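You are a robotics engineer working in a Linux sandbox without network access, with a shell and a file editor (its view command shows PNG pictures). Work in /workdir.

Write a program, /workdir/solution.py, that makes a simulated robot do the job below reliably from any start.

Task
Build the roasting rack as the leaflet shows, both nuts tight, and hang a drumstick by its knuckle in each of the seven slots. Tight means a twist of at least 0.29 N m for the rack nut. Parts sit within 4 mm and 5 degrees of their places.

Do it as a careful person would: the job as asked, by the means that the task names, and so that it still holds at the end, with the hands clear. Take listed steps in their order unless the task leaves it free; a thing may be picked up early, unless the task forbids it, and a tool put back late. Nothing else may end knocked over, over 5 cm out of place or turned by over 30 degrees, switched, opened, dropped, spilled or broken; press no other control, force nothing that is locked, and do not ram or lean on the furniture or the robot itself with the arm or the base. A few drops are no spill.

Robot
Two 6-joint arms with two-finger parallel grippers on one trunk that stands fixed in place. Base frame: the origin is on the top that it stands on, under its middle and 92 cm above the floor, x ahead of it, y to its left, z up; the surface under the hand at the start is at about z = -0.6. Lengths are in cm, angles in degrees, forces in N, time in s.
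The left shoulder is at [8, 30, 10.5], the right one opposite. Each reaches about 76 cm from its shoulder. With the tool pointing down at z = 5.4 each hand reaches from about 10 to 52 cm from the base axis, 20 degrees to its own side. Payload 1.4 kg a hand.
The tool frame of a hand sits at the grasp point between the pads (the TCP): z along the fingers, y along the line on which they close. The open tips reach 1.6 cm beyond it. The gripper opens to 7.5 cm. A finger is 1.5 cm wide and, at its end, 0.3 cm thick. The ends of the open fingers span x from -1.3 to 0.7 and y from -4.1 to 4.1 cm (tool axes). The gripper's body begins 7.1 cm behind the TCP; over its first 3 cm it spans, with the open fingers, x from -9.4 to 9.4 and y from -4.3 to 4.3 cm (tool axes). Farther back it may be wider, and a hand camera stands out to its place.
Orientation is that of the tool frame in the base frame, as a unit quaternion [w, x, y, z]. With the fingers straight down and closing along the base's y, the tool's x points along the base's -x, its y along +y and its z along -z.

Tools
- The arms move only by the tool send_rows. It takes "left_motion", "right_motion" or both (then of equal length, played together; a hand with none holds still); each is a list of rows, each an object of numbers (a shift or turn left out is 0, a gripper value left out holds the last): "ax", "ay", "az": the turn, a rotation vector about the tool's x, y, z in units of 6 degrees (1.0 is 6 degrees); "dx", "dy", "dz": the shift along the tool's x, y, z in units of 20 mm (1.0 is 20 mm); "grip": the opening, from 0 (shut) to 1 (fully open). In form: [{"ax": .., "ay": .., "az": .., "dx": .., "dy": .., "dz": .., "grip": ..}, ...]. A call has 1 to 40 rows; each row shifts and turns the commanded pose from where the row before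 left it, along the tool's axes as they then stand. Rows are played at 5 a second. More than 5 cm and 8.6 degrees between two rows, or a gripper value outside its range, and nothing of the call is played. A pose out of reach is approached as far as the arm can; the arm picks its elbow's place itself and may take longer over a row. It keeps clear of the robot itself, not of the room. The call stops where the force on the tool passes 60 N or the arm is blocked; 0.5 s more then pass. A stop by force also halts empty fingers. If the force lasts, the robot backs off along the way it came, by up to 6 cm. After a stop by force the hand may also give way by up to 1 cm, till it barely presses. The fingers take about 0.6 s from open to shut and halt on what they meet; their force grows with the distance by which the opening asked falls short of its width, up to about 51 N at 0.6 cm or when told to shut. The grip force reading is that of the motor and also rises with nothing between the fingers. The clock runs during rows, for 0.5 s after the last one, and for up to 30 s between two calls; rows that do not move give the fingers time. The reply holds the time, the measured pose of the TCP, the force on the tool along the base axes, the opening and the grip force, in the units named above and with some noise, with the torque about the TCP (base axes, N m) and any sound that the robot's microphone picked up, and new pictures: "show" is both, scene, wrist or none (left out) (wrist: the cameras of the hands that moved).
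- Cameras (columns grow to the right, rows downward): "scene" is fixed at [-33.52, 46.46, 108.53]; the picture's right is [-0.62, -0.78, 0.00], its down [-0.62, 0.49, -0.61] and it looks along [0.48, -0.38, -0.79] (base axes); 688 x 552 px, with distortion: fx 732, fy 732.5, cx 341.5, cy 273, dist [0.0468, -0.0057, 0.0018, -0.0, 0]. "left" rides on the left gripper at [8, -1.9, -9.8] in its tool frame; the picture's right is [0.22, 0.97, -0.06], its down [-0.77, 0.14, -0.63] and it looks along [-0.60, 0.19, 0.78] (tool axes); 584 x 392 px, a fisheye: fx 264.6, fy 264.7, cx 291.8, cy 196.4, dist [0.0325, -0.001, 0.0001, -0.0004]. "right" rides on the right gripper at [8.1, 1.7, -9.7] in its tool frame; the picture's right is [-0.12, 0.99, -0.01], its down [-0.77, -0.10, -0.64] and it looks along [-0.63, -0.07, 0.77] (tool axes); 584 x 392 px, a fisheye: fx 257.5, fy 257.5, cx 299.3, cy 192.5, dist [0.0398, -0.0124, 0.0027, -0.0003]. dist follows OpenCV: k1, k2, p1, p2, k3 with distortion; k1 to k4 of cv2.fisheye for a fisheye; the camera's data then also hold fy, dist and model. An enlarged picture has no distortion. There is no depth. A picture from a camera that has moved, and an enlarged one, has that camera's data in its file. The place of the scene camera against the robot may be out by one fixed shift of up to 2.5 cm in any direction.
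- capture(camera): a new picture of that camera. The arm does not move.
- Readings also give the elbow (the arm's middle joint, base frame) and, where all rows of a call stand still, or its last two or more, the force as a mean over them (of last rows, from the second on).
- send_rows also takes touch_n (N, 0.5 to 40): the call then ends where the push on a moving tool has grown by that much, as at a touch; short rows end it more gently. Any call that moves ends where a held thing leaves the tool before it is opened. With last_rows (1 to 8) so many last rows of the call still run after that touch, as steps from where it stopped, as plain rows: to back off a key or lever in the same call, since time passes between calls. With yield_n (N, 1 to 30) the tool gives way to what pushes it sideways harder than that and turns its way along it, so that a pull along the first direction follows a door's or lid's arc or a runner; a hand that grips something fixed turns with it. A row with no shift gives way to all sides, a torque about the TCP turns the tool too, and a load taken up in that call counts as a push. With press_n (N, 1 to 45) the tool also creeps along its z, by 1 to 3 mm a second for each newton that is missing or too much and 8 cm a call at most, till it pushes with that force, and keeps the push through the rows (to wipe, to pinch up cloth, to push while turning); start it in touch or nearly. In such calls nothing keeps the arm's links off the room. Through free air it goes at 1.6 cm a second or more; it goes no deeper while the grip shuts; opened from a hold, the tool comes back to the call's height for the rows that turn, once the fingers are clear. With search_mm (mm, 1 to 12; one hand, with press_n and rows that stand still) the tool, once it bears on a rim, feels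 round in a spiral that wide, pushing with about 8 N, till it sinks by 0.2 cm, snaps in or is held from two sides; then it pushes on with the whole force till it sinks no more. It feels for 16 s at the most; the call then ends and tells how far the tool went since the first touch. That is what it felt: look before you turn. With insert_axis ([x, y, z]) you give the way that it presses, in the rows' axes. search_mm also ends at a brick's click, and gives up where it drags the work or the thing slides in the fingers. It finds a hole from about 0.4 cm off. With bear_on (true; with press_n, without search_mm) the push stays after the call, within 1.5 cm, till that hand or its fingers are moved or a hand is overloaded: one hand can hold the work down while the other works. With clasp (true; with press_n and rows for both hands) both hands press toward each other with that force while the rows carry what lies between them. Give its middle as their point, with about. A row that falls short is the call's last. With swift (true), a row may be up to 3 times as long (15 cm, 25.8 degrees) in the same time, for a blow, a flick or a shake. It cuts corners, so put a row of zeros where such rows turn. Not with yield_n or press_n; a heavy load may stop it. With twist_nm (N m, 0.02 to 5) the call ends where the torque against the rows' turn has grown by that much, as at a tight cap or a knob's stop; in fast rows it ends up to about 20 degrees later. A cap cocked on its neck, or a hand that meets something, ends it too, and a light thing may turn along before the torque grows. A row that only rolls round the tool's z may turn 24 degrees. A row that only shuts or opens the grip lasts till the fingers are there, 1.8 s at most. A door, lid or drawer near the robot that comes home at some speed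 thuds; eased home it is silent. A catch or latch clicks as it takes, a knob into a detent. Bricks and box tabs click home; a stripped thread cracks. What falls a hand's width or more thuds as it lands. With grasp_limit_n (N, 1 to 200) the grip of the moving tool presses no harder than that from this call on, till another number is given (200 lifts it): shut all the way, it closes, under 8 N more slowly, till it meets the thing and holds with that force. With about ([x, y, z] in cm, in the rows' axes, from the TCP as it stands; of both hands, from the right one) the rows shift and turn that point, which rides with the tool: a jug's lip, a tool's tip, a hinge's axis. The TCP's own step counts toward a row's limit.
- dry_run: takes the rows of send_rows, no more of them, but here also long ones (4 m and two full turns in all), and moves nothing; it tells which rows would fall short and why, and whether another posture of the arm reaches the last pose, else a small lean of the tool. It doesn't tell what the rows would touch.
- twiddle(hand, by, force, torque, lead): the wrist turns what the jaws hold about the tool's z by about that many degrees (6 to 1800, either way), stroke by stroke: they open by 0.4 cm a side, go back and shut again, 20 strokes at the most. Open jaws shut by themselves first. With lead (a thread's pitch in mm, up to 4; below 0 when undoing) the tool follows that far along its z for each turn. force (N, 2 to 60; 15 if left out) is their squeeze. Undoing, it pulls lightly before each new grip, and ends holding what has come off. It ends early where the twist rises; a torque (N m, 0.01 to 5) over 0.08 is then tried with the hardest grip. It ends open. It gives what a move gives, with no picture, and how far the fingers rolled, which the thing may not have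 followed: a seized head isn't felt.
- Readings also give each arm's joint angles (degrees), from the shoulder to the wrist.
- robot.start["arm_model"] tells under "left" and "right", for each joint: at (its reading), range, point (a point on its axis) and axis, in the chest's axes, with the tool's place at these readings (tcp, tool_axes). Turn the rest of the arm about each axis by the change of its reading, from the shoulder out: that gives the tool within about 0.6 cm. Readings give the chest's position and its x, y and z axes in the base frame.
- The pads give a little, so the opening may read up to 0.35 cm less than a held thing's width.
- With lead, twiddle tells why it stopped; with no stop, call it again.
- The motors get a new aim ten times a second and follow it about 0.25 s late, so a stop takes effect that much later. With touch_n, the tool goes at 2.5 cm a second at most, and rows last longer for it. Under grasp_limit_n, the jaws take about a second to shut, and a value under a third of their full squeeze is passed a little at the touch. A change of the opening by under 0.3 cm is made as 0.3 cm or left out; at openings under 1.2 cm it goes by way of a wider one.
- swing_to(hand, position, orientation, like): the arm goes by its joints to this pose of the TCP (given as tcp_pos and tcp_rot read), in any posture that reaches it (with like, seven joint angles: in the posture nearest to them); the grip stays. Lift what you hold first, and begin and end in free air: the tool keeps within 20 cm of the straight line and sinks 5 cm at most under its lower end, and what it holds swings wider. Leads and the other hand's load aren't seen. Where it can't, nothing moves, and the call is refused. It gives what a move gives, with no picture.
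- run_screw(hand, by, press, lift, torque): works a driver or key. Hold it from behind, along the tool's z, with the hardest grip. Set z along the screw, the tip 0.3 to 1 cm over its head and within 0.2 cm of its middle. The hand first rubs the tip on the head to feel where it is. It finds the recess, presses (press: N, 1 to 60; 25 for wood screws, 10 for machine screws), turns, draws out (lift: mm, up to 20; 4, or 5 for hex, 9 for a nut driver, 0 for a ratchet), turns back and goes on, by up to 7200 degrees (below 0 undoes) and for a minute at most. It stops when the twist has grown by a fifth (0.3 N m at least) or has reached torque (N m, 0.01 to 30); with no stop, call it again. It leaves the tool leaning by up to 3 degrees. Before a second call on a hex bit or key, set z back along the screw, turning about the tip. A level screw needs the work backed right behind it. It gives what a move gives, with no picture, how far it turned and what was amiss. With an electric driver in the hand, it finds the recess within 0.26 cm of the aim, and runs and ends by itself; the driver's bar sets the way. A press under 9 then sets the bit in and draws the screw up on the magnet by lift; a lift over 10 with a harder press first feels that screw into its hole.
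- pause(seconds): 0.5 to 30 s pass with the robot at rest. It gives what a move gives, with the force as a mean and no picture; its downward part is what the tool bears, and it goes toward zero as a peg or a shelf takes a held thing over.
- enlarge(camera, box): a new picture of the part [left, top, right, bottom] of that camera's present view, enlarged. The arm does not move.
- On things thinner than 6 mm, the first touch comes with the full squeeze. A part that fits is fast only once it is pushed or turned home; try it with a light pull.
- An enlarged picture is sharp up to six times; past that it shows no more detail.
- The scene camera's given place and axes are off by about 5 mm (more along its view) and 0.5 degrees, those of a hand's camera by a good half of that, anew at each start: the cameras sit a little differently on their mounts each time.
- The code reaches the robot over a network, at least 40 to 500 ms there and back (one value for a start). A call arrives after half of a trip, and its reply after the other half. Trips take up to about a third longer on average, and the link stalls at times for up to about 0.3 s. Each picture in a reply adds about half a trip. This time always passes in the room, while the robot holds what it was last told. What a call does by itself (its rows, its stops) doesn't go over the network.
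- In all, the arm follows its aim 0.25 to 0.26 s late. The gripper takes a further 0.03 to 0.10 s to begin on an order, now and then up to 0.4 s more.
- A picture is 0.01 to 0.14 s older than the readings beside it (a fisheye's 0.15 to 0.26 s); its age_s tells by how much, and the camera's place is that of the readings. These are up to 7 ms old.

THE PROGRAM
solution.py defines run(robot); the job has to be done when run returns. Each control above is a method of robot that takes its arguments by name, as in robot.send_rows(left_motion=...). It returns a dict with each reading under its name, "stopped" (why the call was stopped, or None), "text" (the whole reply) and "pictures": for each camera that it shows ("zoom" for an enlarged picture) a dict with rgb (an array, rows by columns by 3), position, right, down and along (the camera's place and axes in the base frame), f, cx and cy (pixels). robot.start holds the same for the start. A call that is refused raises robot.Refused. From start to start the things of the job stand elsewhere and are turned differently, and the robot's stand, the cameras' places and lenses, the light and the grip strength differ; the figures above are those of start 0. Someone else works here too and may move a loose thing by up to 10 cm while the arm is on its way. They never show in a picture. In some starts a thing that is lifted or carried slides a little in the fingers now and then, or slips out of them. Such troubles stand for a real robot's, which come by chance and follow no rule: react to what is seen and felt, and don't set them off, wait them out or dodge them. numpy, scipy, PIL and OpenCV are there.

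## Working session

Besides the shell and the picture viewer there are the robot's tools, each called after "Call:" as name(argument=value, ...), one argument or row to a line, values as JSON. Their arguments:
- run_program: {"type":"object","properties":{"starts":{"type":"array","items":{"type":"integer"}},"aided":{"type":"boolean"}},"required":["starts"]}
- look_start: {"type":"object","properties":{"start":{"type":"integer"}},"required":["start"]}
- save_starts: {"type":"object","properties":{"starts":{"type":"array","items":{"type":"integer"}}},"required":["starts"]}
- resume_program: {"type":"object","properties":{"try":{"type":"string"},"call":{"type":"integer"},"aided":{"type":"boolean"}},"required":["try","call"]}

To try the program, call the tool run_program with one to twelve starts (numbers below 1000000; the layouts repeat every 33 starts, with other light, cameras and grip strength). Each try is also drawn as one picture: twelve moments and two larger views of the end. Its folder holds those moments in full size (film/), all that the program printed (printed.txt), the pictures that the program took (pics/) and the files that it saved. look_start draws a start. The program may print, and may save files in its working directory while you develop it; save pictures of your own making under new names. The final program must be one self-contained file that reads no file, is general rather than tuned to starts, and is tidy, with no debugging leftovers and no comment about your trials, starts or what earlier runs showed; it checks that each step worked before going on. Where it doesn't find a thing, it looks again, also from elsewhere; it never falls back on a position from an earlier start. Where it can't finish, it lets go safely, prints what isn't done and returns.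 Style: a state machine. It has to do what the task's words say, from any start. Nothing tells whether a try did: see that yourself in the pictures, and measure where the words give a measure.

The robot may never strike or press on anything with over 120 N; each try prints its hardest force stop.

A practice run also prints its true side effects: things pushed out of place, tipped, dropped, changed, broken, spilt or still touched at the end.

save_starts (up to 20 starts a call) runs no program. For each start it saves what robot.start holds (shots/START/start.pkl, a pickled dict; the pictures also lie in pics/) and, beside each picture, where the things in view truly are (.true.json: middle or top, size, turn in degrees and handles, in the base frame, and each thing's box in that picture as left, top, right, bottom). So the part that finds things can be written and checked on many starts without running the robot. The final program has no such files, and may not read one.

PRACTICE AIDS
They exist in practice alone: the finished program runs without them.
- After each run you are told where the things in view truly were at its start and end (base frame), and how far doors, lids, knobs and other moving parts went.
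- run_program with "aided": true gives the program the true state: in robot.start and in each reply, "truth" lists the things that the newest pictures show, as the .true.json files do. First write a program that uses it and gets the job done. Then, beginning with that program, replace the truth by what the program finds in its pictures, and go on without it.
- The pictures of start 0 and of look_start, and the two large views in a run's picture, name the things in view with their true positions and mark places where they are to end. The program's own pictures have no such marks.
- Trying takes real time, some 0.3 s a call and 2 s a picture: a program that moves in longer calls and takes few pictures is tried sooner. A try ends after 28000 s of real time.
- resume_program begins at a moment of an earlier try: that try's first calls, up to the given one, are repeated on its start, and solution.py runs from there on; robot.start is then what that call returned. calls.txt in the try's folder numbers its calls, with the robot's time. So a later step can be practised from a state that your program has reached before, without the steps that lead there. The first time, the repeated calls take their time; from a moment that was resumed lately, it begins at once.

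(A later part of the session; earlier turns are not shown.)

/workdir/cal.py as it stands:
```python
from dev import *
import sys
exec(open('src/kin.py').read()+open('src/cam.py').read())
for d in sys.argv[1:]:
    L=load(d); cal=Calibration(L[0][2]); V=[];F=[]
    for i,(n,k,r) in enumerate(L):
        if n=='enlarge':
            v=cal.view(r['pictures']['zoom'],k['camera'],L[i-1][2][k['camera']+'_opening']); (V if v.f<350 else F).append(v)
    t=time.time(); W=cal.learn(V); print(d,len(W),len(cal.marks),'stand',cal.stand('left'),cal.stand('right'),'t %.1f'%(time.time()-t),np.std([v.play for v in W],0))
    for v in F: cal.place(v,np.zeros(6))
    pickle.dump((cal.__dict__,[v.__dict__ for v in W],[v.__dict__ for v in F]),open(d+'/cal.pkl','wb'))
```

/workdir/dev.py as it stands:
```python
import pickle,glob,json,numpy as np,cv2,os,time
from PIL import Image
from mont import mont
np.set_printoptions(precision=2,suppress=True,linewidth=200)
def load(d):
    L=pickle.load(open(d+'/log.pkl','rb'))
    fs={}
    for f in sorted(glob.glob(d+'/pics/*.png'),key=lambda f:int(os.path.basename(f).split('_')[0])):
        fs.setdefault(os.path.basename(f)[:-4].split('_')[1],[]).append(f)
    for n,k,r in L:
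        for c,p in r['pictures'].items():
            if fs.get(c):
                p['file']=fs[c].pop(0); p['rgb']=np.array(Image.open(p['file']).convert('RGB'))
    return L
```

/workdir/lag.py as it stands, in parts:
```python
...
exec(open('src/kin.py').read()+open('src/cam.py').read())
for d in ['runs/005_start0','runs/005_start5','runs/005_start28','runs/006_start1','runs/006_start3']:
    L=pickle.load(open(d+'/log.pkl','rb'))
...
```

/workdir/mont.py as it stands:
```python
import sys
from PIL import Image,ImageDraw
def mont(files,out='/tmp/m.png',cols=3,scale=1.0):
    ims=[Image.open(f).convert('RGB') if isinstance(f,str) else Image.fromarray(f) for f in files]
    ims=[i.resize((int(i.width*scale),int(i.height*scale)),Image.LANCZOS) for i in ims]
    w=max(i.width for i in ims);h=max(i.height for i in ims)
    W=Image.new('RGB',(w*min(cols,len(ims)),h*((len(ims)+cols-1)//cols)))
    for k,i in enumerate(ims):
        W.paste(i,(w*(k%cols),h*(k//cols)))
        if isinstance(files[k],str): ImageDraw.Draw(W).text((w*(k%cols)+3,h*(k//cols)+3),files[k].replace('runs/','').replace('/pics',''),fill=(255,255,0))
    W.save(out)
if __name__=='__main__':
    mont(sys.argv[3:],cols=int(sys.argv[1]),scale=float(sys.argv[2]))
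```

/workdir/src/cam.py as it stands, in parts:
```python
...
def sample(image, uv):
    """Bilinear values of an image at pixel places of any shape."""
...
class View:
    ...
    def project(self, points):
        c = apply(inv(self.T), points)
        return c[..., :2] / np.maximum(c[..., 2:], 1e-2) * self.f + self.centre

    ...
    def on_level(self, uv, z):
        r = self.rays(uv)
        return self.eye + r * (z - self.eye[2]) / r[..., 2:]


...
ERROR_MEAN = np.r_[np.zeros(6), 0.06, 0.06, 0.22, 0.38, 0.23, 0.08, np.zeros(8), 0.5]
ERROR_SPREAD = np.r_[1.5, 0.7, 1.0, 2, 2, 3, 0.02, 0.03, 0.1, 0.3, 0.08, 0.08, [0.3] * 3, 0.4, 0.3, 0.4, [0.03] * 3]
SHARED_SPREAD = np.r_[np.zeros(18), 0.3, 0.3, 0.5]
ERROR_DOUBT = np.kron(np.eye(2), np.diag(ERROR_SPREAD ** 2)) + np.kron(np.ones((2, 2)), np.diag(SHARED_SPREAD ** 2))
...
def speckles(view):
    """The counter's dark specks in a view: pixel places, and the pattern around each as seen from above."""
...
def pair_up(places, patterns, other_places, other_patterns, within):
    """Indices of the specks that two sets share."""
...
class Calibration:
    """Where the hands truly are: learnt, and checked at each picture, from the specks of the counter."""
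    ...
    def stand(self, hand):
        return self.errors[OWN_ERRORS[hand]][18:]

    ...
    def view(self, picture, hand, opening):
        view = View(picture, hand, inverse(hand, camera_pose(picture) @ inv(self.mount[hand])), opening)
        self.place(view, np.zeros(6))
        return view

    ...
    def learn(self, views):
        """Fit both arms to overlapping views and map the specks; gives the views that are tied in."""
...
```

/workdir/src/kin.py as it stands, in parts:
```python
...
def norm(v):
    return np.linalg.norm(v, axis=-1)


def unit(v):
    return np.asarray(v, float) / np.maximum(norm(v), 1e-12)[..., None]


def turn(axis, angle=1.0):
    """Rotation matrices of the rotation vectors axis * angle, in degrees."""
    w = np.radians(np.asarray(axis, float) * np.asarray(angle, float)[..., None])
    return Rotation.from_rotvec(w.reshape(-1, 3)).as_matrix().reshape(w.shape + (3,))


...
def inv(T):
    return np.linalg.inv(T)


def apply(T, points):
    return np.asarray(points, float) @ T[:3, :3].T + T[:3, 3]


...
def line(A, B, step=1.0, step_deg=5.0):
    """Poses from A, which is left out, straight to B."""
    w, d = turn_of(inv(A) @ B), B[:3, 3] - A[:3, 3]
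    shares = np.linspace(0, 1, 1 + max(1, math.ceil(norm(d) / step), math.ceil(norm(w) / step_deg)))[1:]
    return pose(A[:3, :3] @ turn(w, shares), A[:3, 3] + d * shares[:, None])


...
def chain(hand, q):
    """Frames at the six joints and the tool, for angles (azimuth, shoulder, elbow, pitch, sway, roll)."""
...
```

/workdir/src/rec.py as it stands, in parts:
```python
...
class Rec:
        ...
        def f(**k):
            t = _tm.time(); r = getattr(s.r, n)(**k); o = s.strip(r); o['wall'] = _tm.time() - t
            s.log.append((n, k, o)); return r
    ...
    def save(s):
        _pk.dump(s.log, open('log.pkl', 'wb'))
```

```bash
cd /workdir && cat runs/008_start0/out.txt; cat >> dev.py <<'E'
def unp(d,g):
    c,V,W=pickle.load(open(d+'/cal.pkl','rb'))[:3]
    def mk(k,x): o=g[k].__new__(g[k]); o.__dict__=x; return o
    return mk('Calibration',c),[mk('View',v) for v in V],[mk('View',v) for v in W]
def draw(im,v,P,c=(0,255,0),closed=False):
    cv2.polylines(im,[np.clip(v.project(P)*16,-1e6,1e6).astype(np.int32).reshape(-1,1,2)],closed,c,1,cv2.LINE_AA,4)
E
python3 - <<'E'
from dev import *
exec(open('src/kin.py').read()+open('src/cam.py').read())
cal,V,W=unp('runs/008_start0',globals())
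mont([v.rgb for v in W if v.name not in('hand','arm')],cols=5,scale=.65)
ims=[]
for v in W:
    if v.name=='hand':
        im=(255*(v.rgb/255.)**.55).astype(np.uint8); e=apply(inv(v.other),v.eye); a=X if abs(e[1])>abs(e[0]) else Y; print(e)
        for k in range(-12,13,2): draw(im,v,apply(v.other,[a*k+2*Z,a*k-20*Z]),(255,255,0) if k==0 else (0,200,0))
        for k in range(-20,3,2): draw(im,v,apply(v.other,[a*12+k*Z,-a*12+k*Z]),(255,255,0) if k%10==0 else (0,200,0))
        ims.append(cv2.addWeighted(im,.4,(255*(v.rgb/255.)**.55).astype(np.uint8),.6,0))
    if v.name=='arm':
        im=v.rgb.copy(); draw(im,v,np.array([f[:3,3] for f in chain('right',v.oq)])+cal.stand('right')); ims.append(im)
mont(ims,'/tmp/h.png',cols=3)
E
```

```text
drum True [ 19.22 -22.09  22.68] [-0.14 -0.02 -0.14  0.06  0.26  0.05] [ 0.04 -0.    0.45]
drum True [  4.82 -22.04  16.81] [ 0.02 -0.08 -0.05 -0.04 -0.09 -0.02] [ 0.05 -0.02  0.45]
drum True [ 30.85 -22.89  18.73] [ 0.2   0.07 -0.08 -0.   -0.13 -0.06] [ 0.07 -0.01  0.4 ]
socket True [21.04 -7.09 22.27] [-0.17  0.15  0.02  0.12 -0.24  0.03] [0.05 0.01 0.37]
socket True [17.39  3.41 16.49] [ 0.21 -0.01 -0.01  0.13 -0.03  0.04] [0.05 0.01 0.37]
socket True [32.16 -8.08 17.4 ] [ 0.14 -0.04 -0.11  0.18 -0.19 -0.  ] [0.07 0.01 0.36]
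tray True [18.65  4.01 32.19] [ 0.31  0.   -0.08  0.02 -0.12  0.06] [0.07 0.02 0.36]
stud True [40.04 -5.73 30.71] [-0.14 -0.04 -0.13  0.02 -0.07  0.01] [0.07 0.02 0.36]
stud True [27.88 -8.99 23.5 ] [ 0.12  0.05 -0.04  0.02  0.2   0.24] [0.07 0.02 0.35]
stud True [ 36.39 -17.98  23.71] [-0.17  0.01 -0.09  0.06 -0.11  0.08] [0.07 0.02 0.36]
foot True [26.08 -9.55 23.27] [-0.16 -0.08 -0.01  0.04  0.03  0.13] [0.07 0.02 0.36]
foot True [ 35.6  -19.15  23.5 ] [ 0.09 -0.09 -0.09  0.05  0.01  0.07] [0.07 0.02 0.36]
nut True [19.33 -3.73 21.8 ] [-0.11  0.   -0.02  0.07 -0.07  0.02] [0.07 0.03 0.36]
nut True [35.73 -1.2  27.57] [ 0.26  0.02 -0.01  0.02 -0.19  0.04] [0.07 0.02 0.36]
rail True [36.01  1.25 28.94] [-0.13 -0.04 -0.01 -0.01 -0.1   0.19] [0.07 0.03 0.36]
rail True [37.06 -1.54 27.81] [ 0.2  -0.07 -0.06 -0.02 -0.08  0.16] [0.07 0.03 0.36]
True
[-0.29 29.9  -8.07]
[-29.59   0.45  -8.54]
[-29.53   0.34  -8.62]
[29.39  0.28 -8.32]
```

View /tmp/m.png

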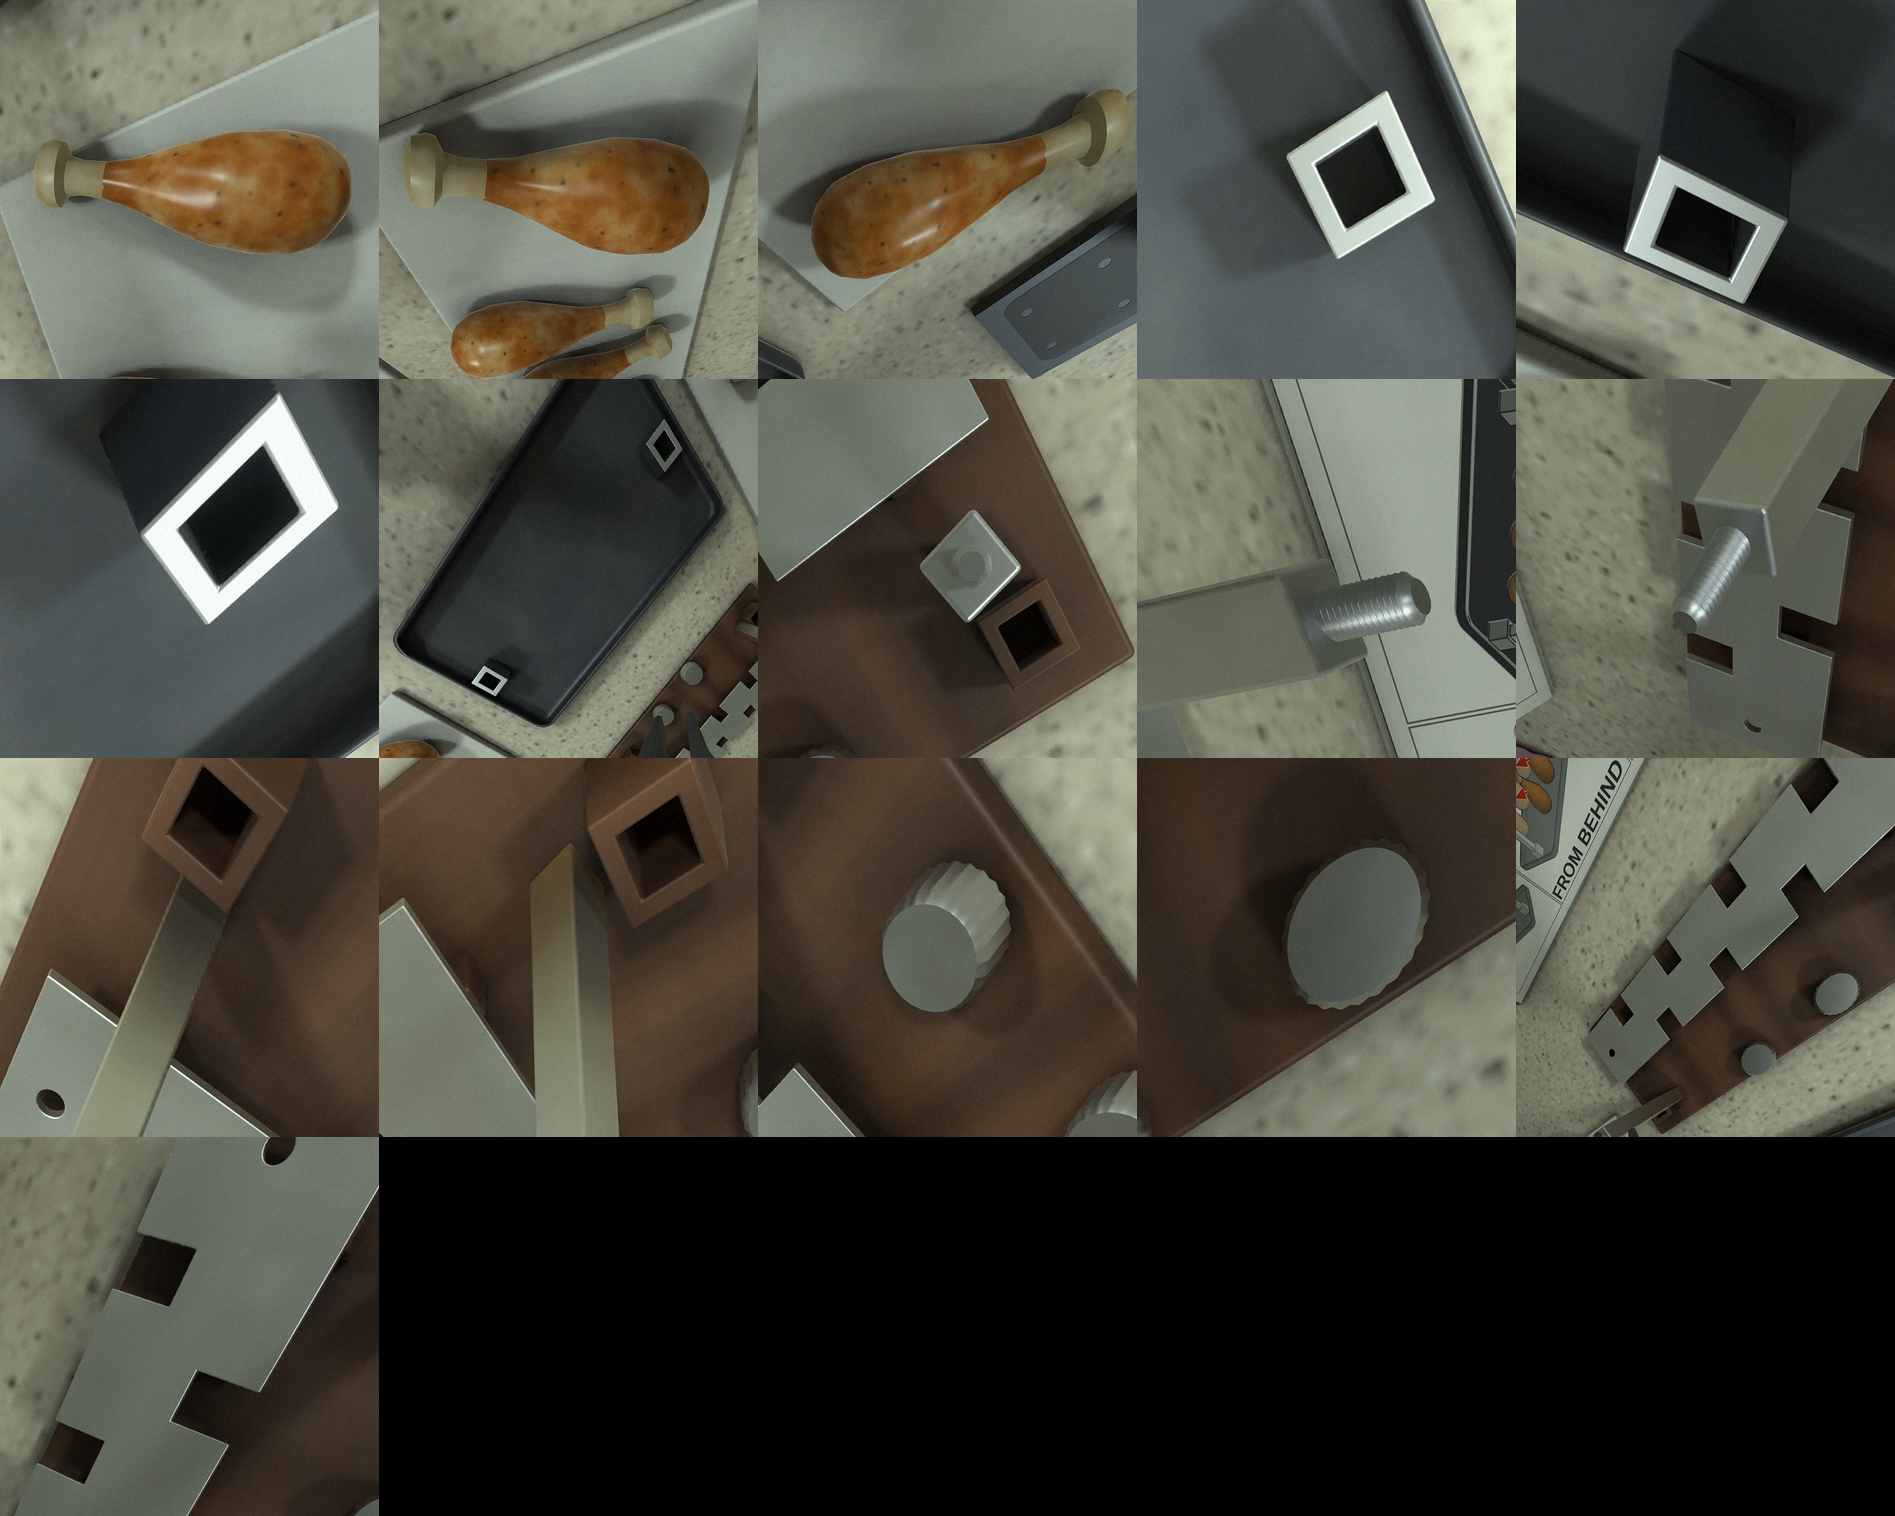

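View /tmp/h.png

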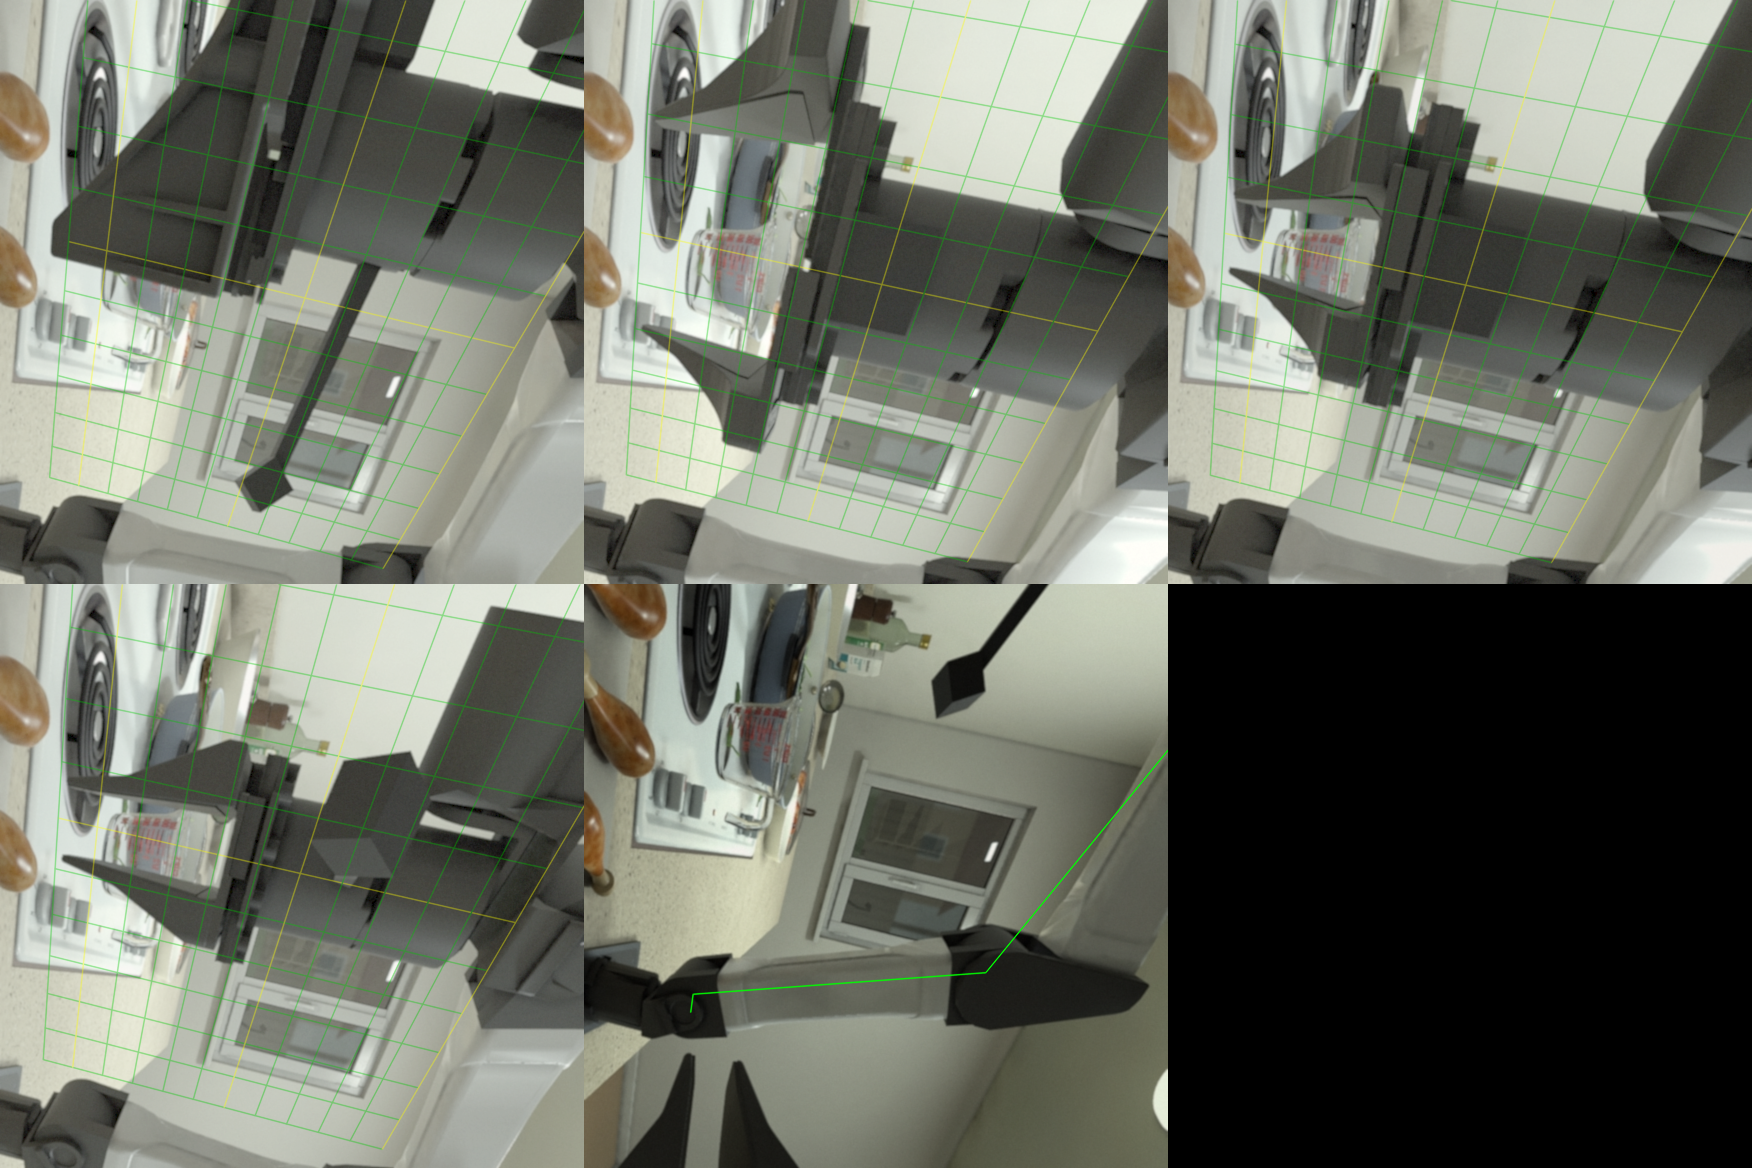

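```bash
cd /workdir
grep -h -A12 '"drip tray"\|"rack nut"\|"rack post"\|"slotted rail"\|drumstick"' shots/0/pics/*scene.true.json | tr -d ' \n' | grep -o '"name":"[a-z]*"\|"size":[^]]*]' | paste - - | sort | uniq -c; python3 - <<'E'
from dev import *
exec(open('src/kin.py').read()+open('src/cam.py').read())
cal,V,W=unp('runs/008_start0',globals())
def rect(v,c,a,b,ha,hb,ppc):
    u,w=np.meshgrid(np.arange(-ha,ha,1/ppc),np.arange(hb,-hb,-1/ppc)); P=np.array(c)+u[...,None]*a+w[...,None]*b
    im=sample(v.rgb,v.project(P)).copy(); o=im.copy(); st=.5 if ppc>90 else 1
    for k in np.arange(-20,20,st):
        cv2.line(o,(int((k+ha)*ppc),0),(int((k+ha)*ppc),9999),(255,0,0) if k==0 else (0,255,0)); cv2.line(o,(0,int((hb-k)*ppc)),(9999,int((hb-k)*ppc)),(255,0,0) if k==0 else (0,255,0))
    return cv2.addWeighted(im,.75,o,.25,0)
def side(v,c,ha,hb,ppc): return rect(v,c,unit(np.cross(Z,v.eye-c)),Z,ha,hb,ppc)
d=lambda a:(turn(Z,a)@X,turn(Z,a)@Y)
r1=np.hstack([rect(W[0],(18.7,-21.8,2.3),*d(62),6.4,3.2,62.5),rect(W[3],(20.7,-7.2,2.85),*d(4),2,2,100),rect(W[7],(40.1,-5.6,14),*d(109),2,2,100)])
r2=np.hstack([side(W[8],(40.1,-5.6,14.5),2,2,100),side(W[9],(40.1,-5.6,14.5),2,2,100),side(W[12],(36.4,.5,1.5),2,2,100),rect(W[13],(36.4,.5,2.45),X,Y,2,2,100)])
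r3=np.hstack([rect(W[14],(44,5.9,2.1),*d(98),16,4,50)]);r4=np.hstack([rect(W[15],(44,5.9,2.1),*d(98),16,4,50)])
Image.fromarray(np.vstack([r1[:,:1600],r2,r3,r4])).save('/tmp/m.png'); print([v.eye for v in (W[8],W[9],W[12])])
E
```

```text
      7 "name":"chickendrumstick"	"size":[4.0,3.8,11.3]
      1 "name":"driptray"	"size":[28.3,13.6,2.9]
      1 "name":"frontleftburnerknob"	
      1 "name":"longchickenboard"	"size":[14.9,31.4,0.8]
      2 "name":"racknut"	"size":[2.5,2.5,1.7]
      2 "name":"rackpost"	"size":[1.2,1.2,14.6]
      1 "name":"shortchickenboard"	"size":[14.4,21.2,0.8]
      1 "name":"slottedrail"	"size":[26.1,5.8,0.3]
[array([27.88, -8.99, 23.5 ]), array([ 36.39, -17.98,  23.71]), array([19.33, -3.73, 21.8 ])]
```

View /tmp/m.png

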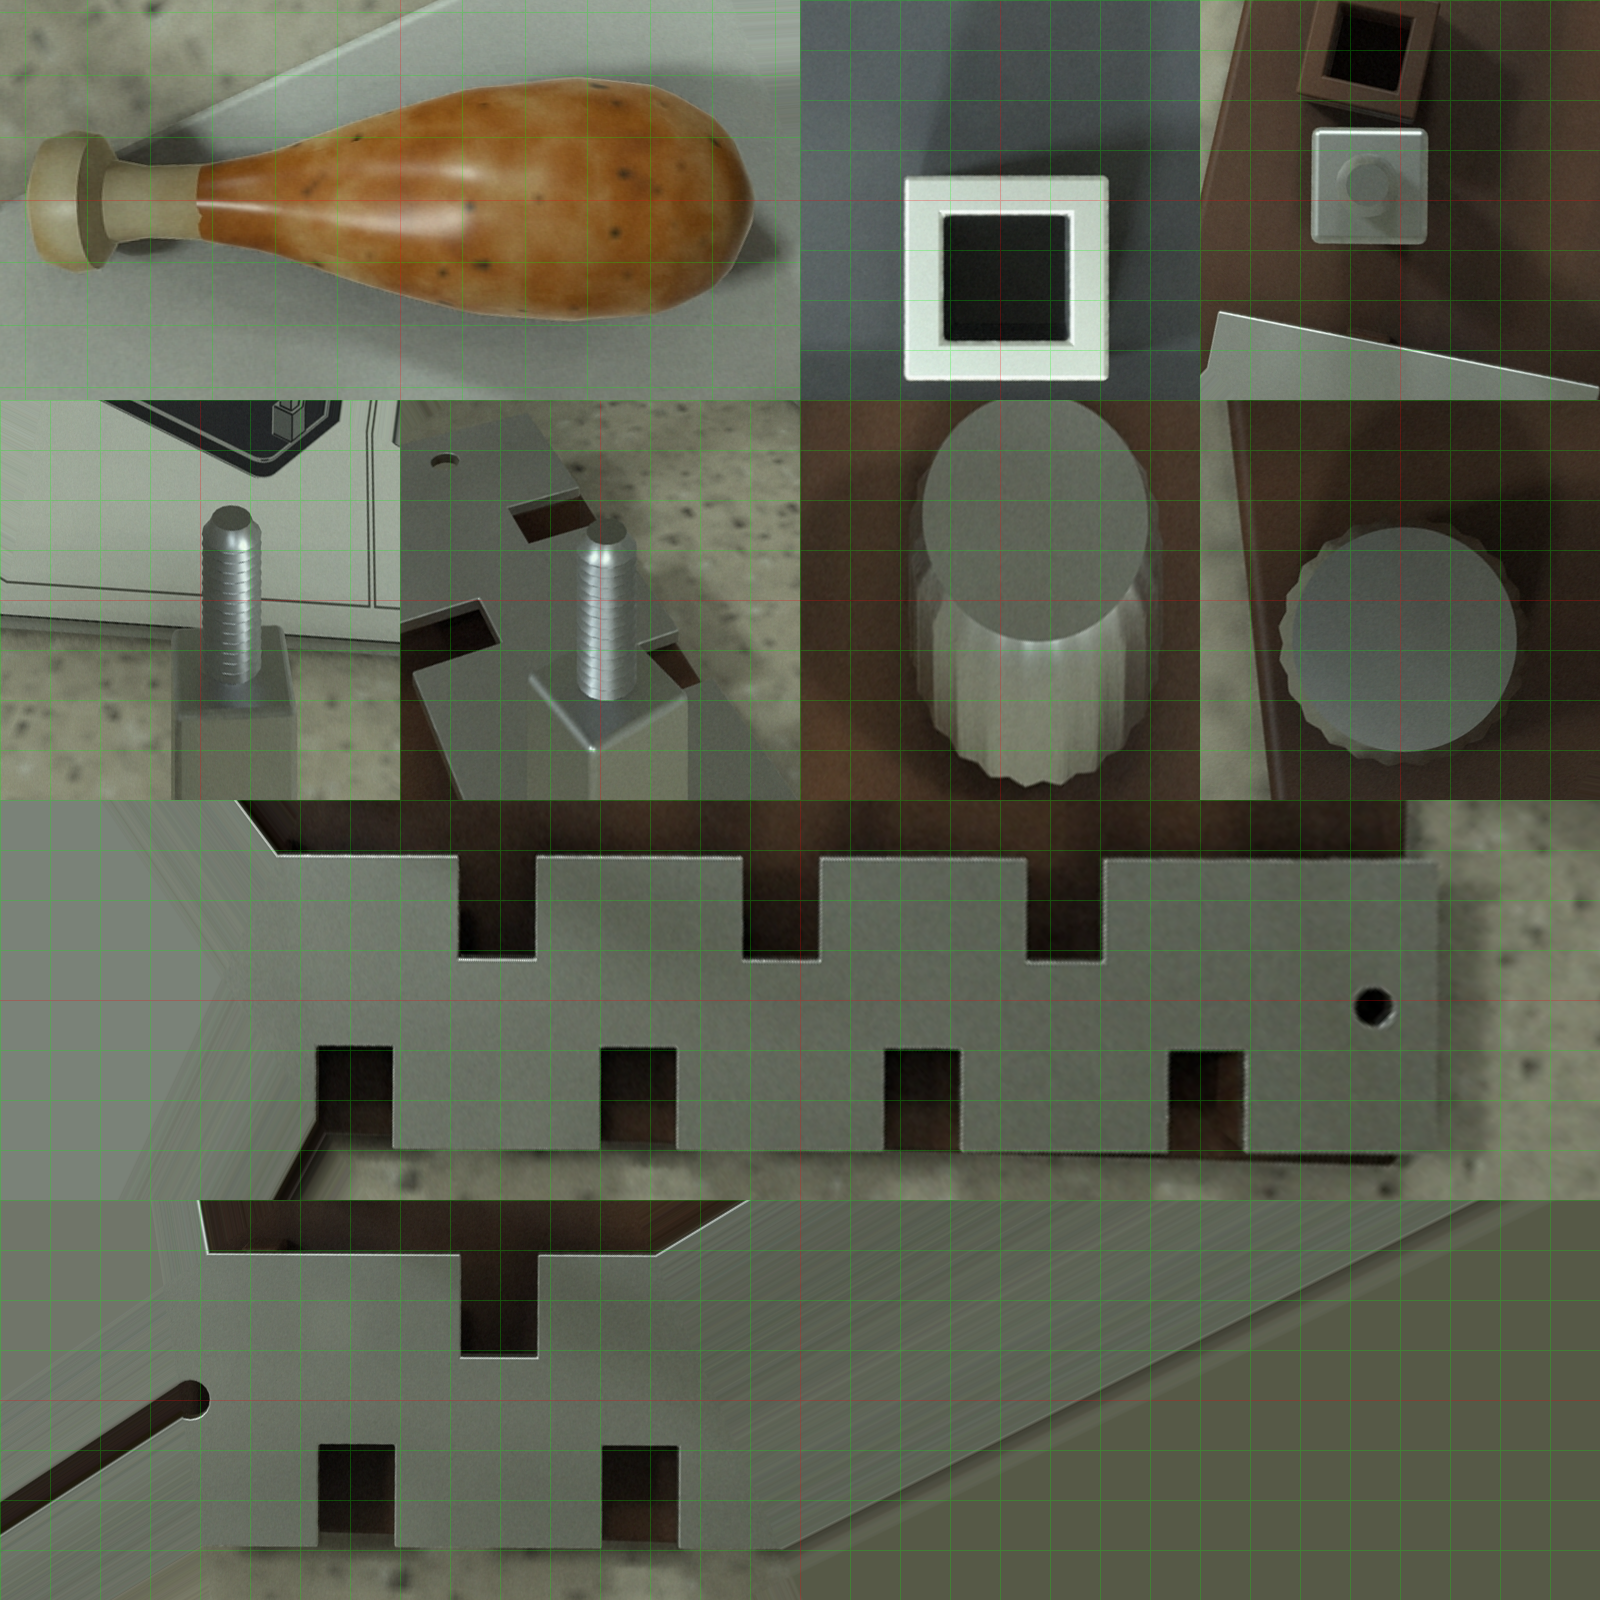

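```bash
cd /workdir
cat > v.py <<'E'
from dev import *
import sys
src=open('src/kin.py').read()+open('src/cam.py').read()
for d in ['runs/008_start0','runs/006_start1','runs/006_start10']:
  L=load(d)
  for sp,fs in (('0.03',1),('0.4',1),('0.03',1.005),('0.03',.995)):
    exec(src.replace('[0.03] * 3','[%s] * 3'%sp))
    cal=Calibration(L[0][2]); V=[]
    for i,(n,k,r) in enumerate(L):
        if n=='enlarge':
            v=cal.view(r['pictures']['zoom'],k['camera'],1); v.f*=fs
            if v.f<350: V.append(v)
    W=cal.learn(V); E=[]
    for v in W:
        uv,p=speckles(v); pl=v.on_level(uv,0); i,j=pair_up(pl,p,cal.marks,cal.patterns,.5); E+=list(norm(pl[i]-cal.marks[j]))
    print(d[5:],sp,fs,len(W),'stand',cal.stand('left'),cal.stand('right'),np.sqrt(np.mean(np.square([v.play for v in W]),0)),'%.4f'%np.mean(E),len(E))
E
python3 v.py
```

```text
008_start0 0.03 1 37 stand [-0.   -0.09  0.34] [0.   0.08 0.33] [0.15 0.05 0.07 0.05 0.17 0.13] 0.0262 21077
008_start0 0.4 1 37 stand [ 0.01 -0.12  0.12] [-0.02  0.13  0.27] [0.15 0.05 0.07 0.06 0.17 0.14] 0.0265 21075
008_start0 0.03 1.005 37 stand [-0.01 -0.07  0.44] [-0.    0.07  0.43] [0.15 0.06 0.07 0.07 0.18 0.13] 0.0278 21049
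008_start0 0.03 0.995 37 stand [-0.01 -0.1   0.25] [0.   0.1  0.24] [0.16 0.08 0.1  0.06 0.19 0.15] 0.0299 20890
006_start1 0.03 1 20 stand [ 0.   -0.05  1.79] [0.   0.04 1.79] [0.12 0.08 0.1  0.05 0.32 0.06] 0.0243 13096
006_start1 0.4 1 20 stand [-0.13 -0.32  0.8 ] [0.11 0.31 0.67] [0.12 0.08 0.11 0.07 0.31 0.06] 0.0242 13290
006_start1 0.03 1.005 20 stand [ 0.01 -0.04  1.68] [0.01 0.04 1.67] [0.14 0.08 0.1  0.04 0.31 0.05] 0.0248 13111
006_start1 0.03 0.995 20 stand [-0.01 -0.05  1.89] [-0.01  0.05  1.89] [0.1  0.1  0.11 0.07 0.32 0.1 ] 0.0271 13027
006_start10 0.03 1 20 stand [ 0.02 -0.03  0.69] [0.01 0.03 0.71] [0.12 0.05 0.06 0.03 0.21 0.05] 0.0194 17994
006_start10 0.4 1 20 stand [-0.01 -0.17  0.06] [0.04 0.17 0.2 ] [0.11 0.04 0.06 0.03 0.21 0.04] 0.0197 17940
006_start10 0.03 1.005 20 stand [ 0.02 -0.03  0.76] [0.02 0.03 0.76] [0.16 0.05 0.06 0.03 0.22 0.05] 0.0209 17916
006_start10 0.03 0.995 20 stand [ 0.03 -0.03  0.68] [0.01 0.02 0.7 ] [0.09 0.07 0.08 0.04 0.21 0.09] 0.0238 17904
```

```bash
cd /workdir && sed -i 's/0.4, 0.3, 0.4, \[0.03\] \* 3\]/0.4, 0.3, 0.4, [0.3] * 3]/; s/SHARED_SPREAD = np.r_\[np.zeros(18), 0.3, 0.3, 0.5\]/SHARED_SPREAD = np.r_[np.zeros(20), 0.4]/' src/cam.py && python3 cal.py runs/006_*; echo true 1:.7 10:.1 14:.9 21:1.0 24:.9 3:.9 32:.6 9:.9
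```

```text
runs/006_start1 20 3141 stand [-0.08 -0.31  0.82] [0.07 0.3  0.68] t 4.5 [0.12 0.07 0.09 0.05 0.31 0.06]
runs/006_start10 20 3803 stand [ 0.01 -0.16  0.09] [0.03 0.16 0.25] t 4.4 [0.11 0.04 0.05 0.03 0.21 0.04]
runs/006_start14 20 3113 stand [ 0.09 -0.07  0.71] [-0.08  0.05  1.28] t 4.2 [0.12 0.07 0.09 0.05 0.32 0.07]
runs/006_start21 20 3221 stand [0.01 0.09 0.61] [ 0.01 -0.1   0.85] t 4.1 [0.11 0.04 0.05 0.03 0.14 0.05]
runs/006_start24 20 3405 stand [ 0.06 -0.13  0.82] [-0.05  0.13  0.9 ] t 4.2 [0.11 0.05 0.06 0.04 0.21 0.06]
runs/006_start3 20 2641 stand [ 0.03 -0.1   0.8 ] [0.01 0.09 0.98] t 3.8 [0.12 0.06 0.08 0.04 0.29 0.06]
runs/006_start32 20 2992 stand [ 0.07 -0.2   0.35] [-0.08  0.18  0.71] t 4.0 [0.11 0.04 0.06 0.04 0.15 0.04]
runs/006_start9 20 1951 stand [-0.01  0.02  0.77] [-0.01 -0.    1.01] t 3.9 [0.12 0.04 0.05 0.04 0.3  0.08]
true 1:.7 10:.1 14:.9 21:1.0 24:.9 3:.9 32:.6 9:.9
```

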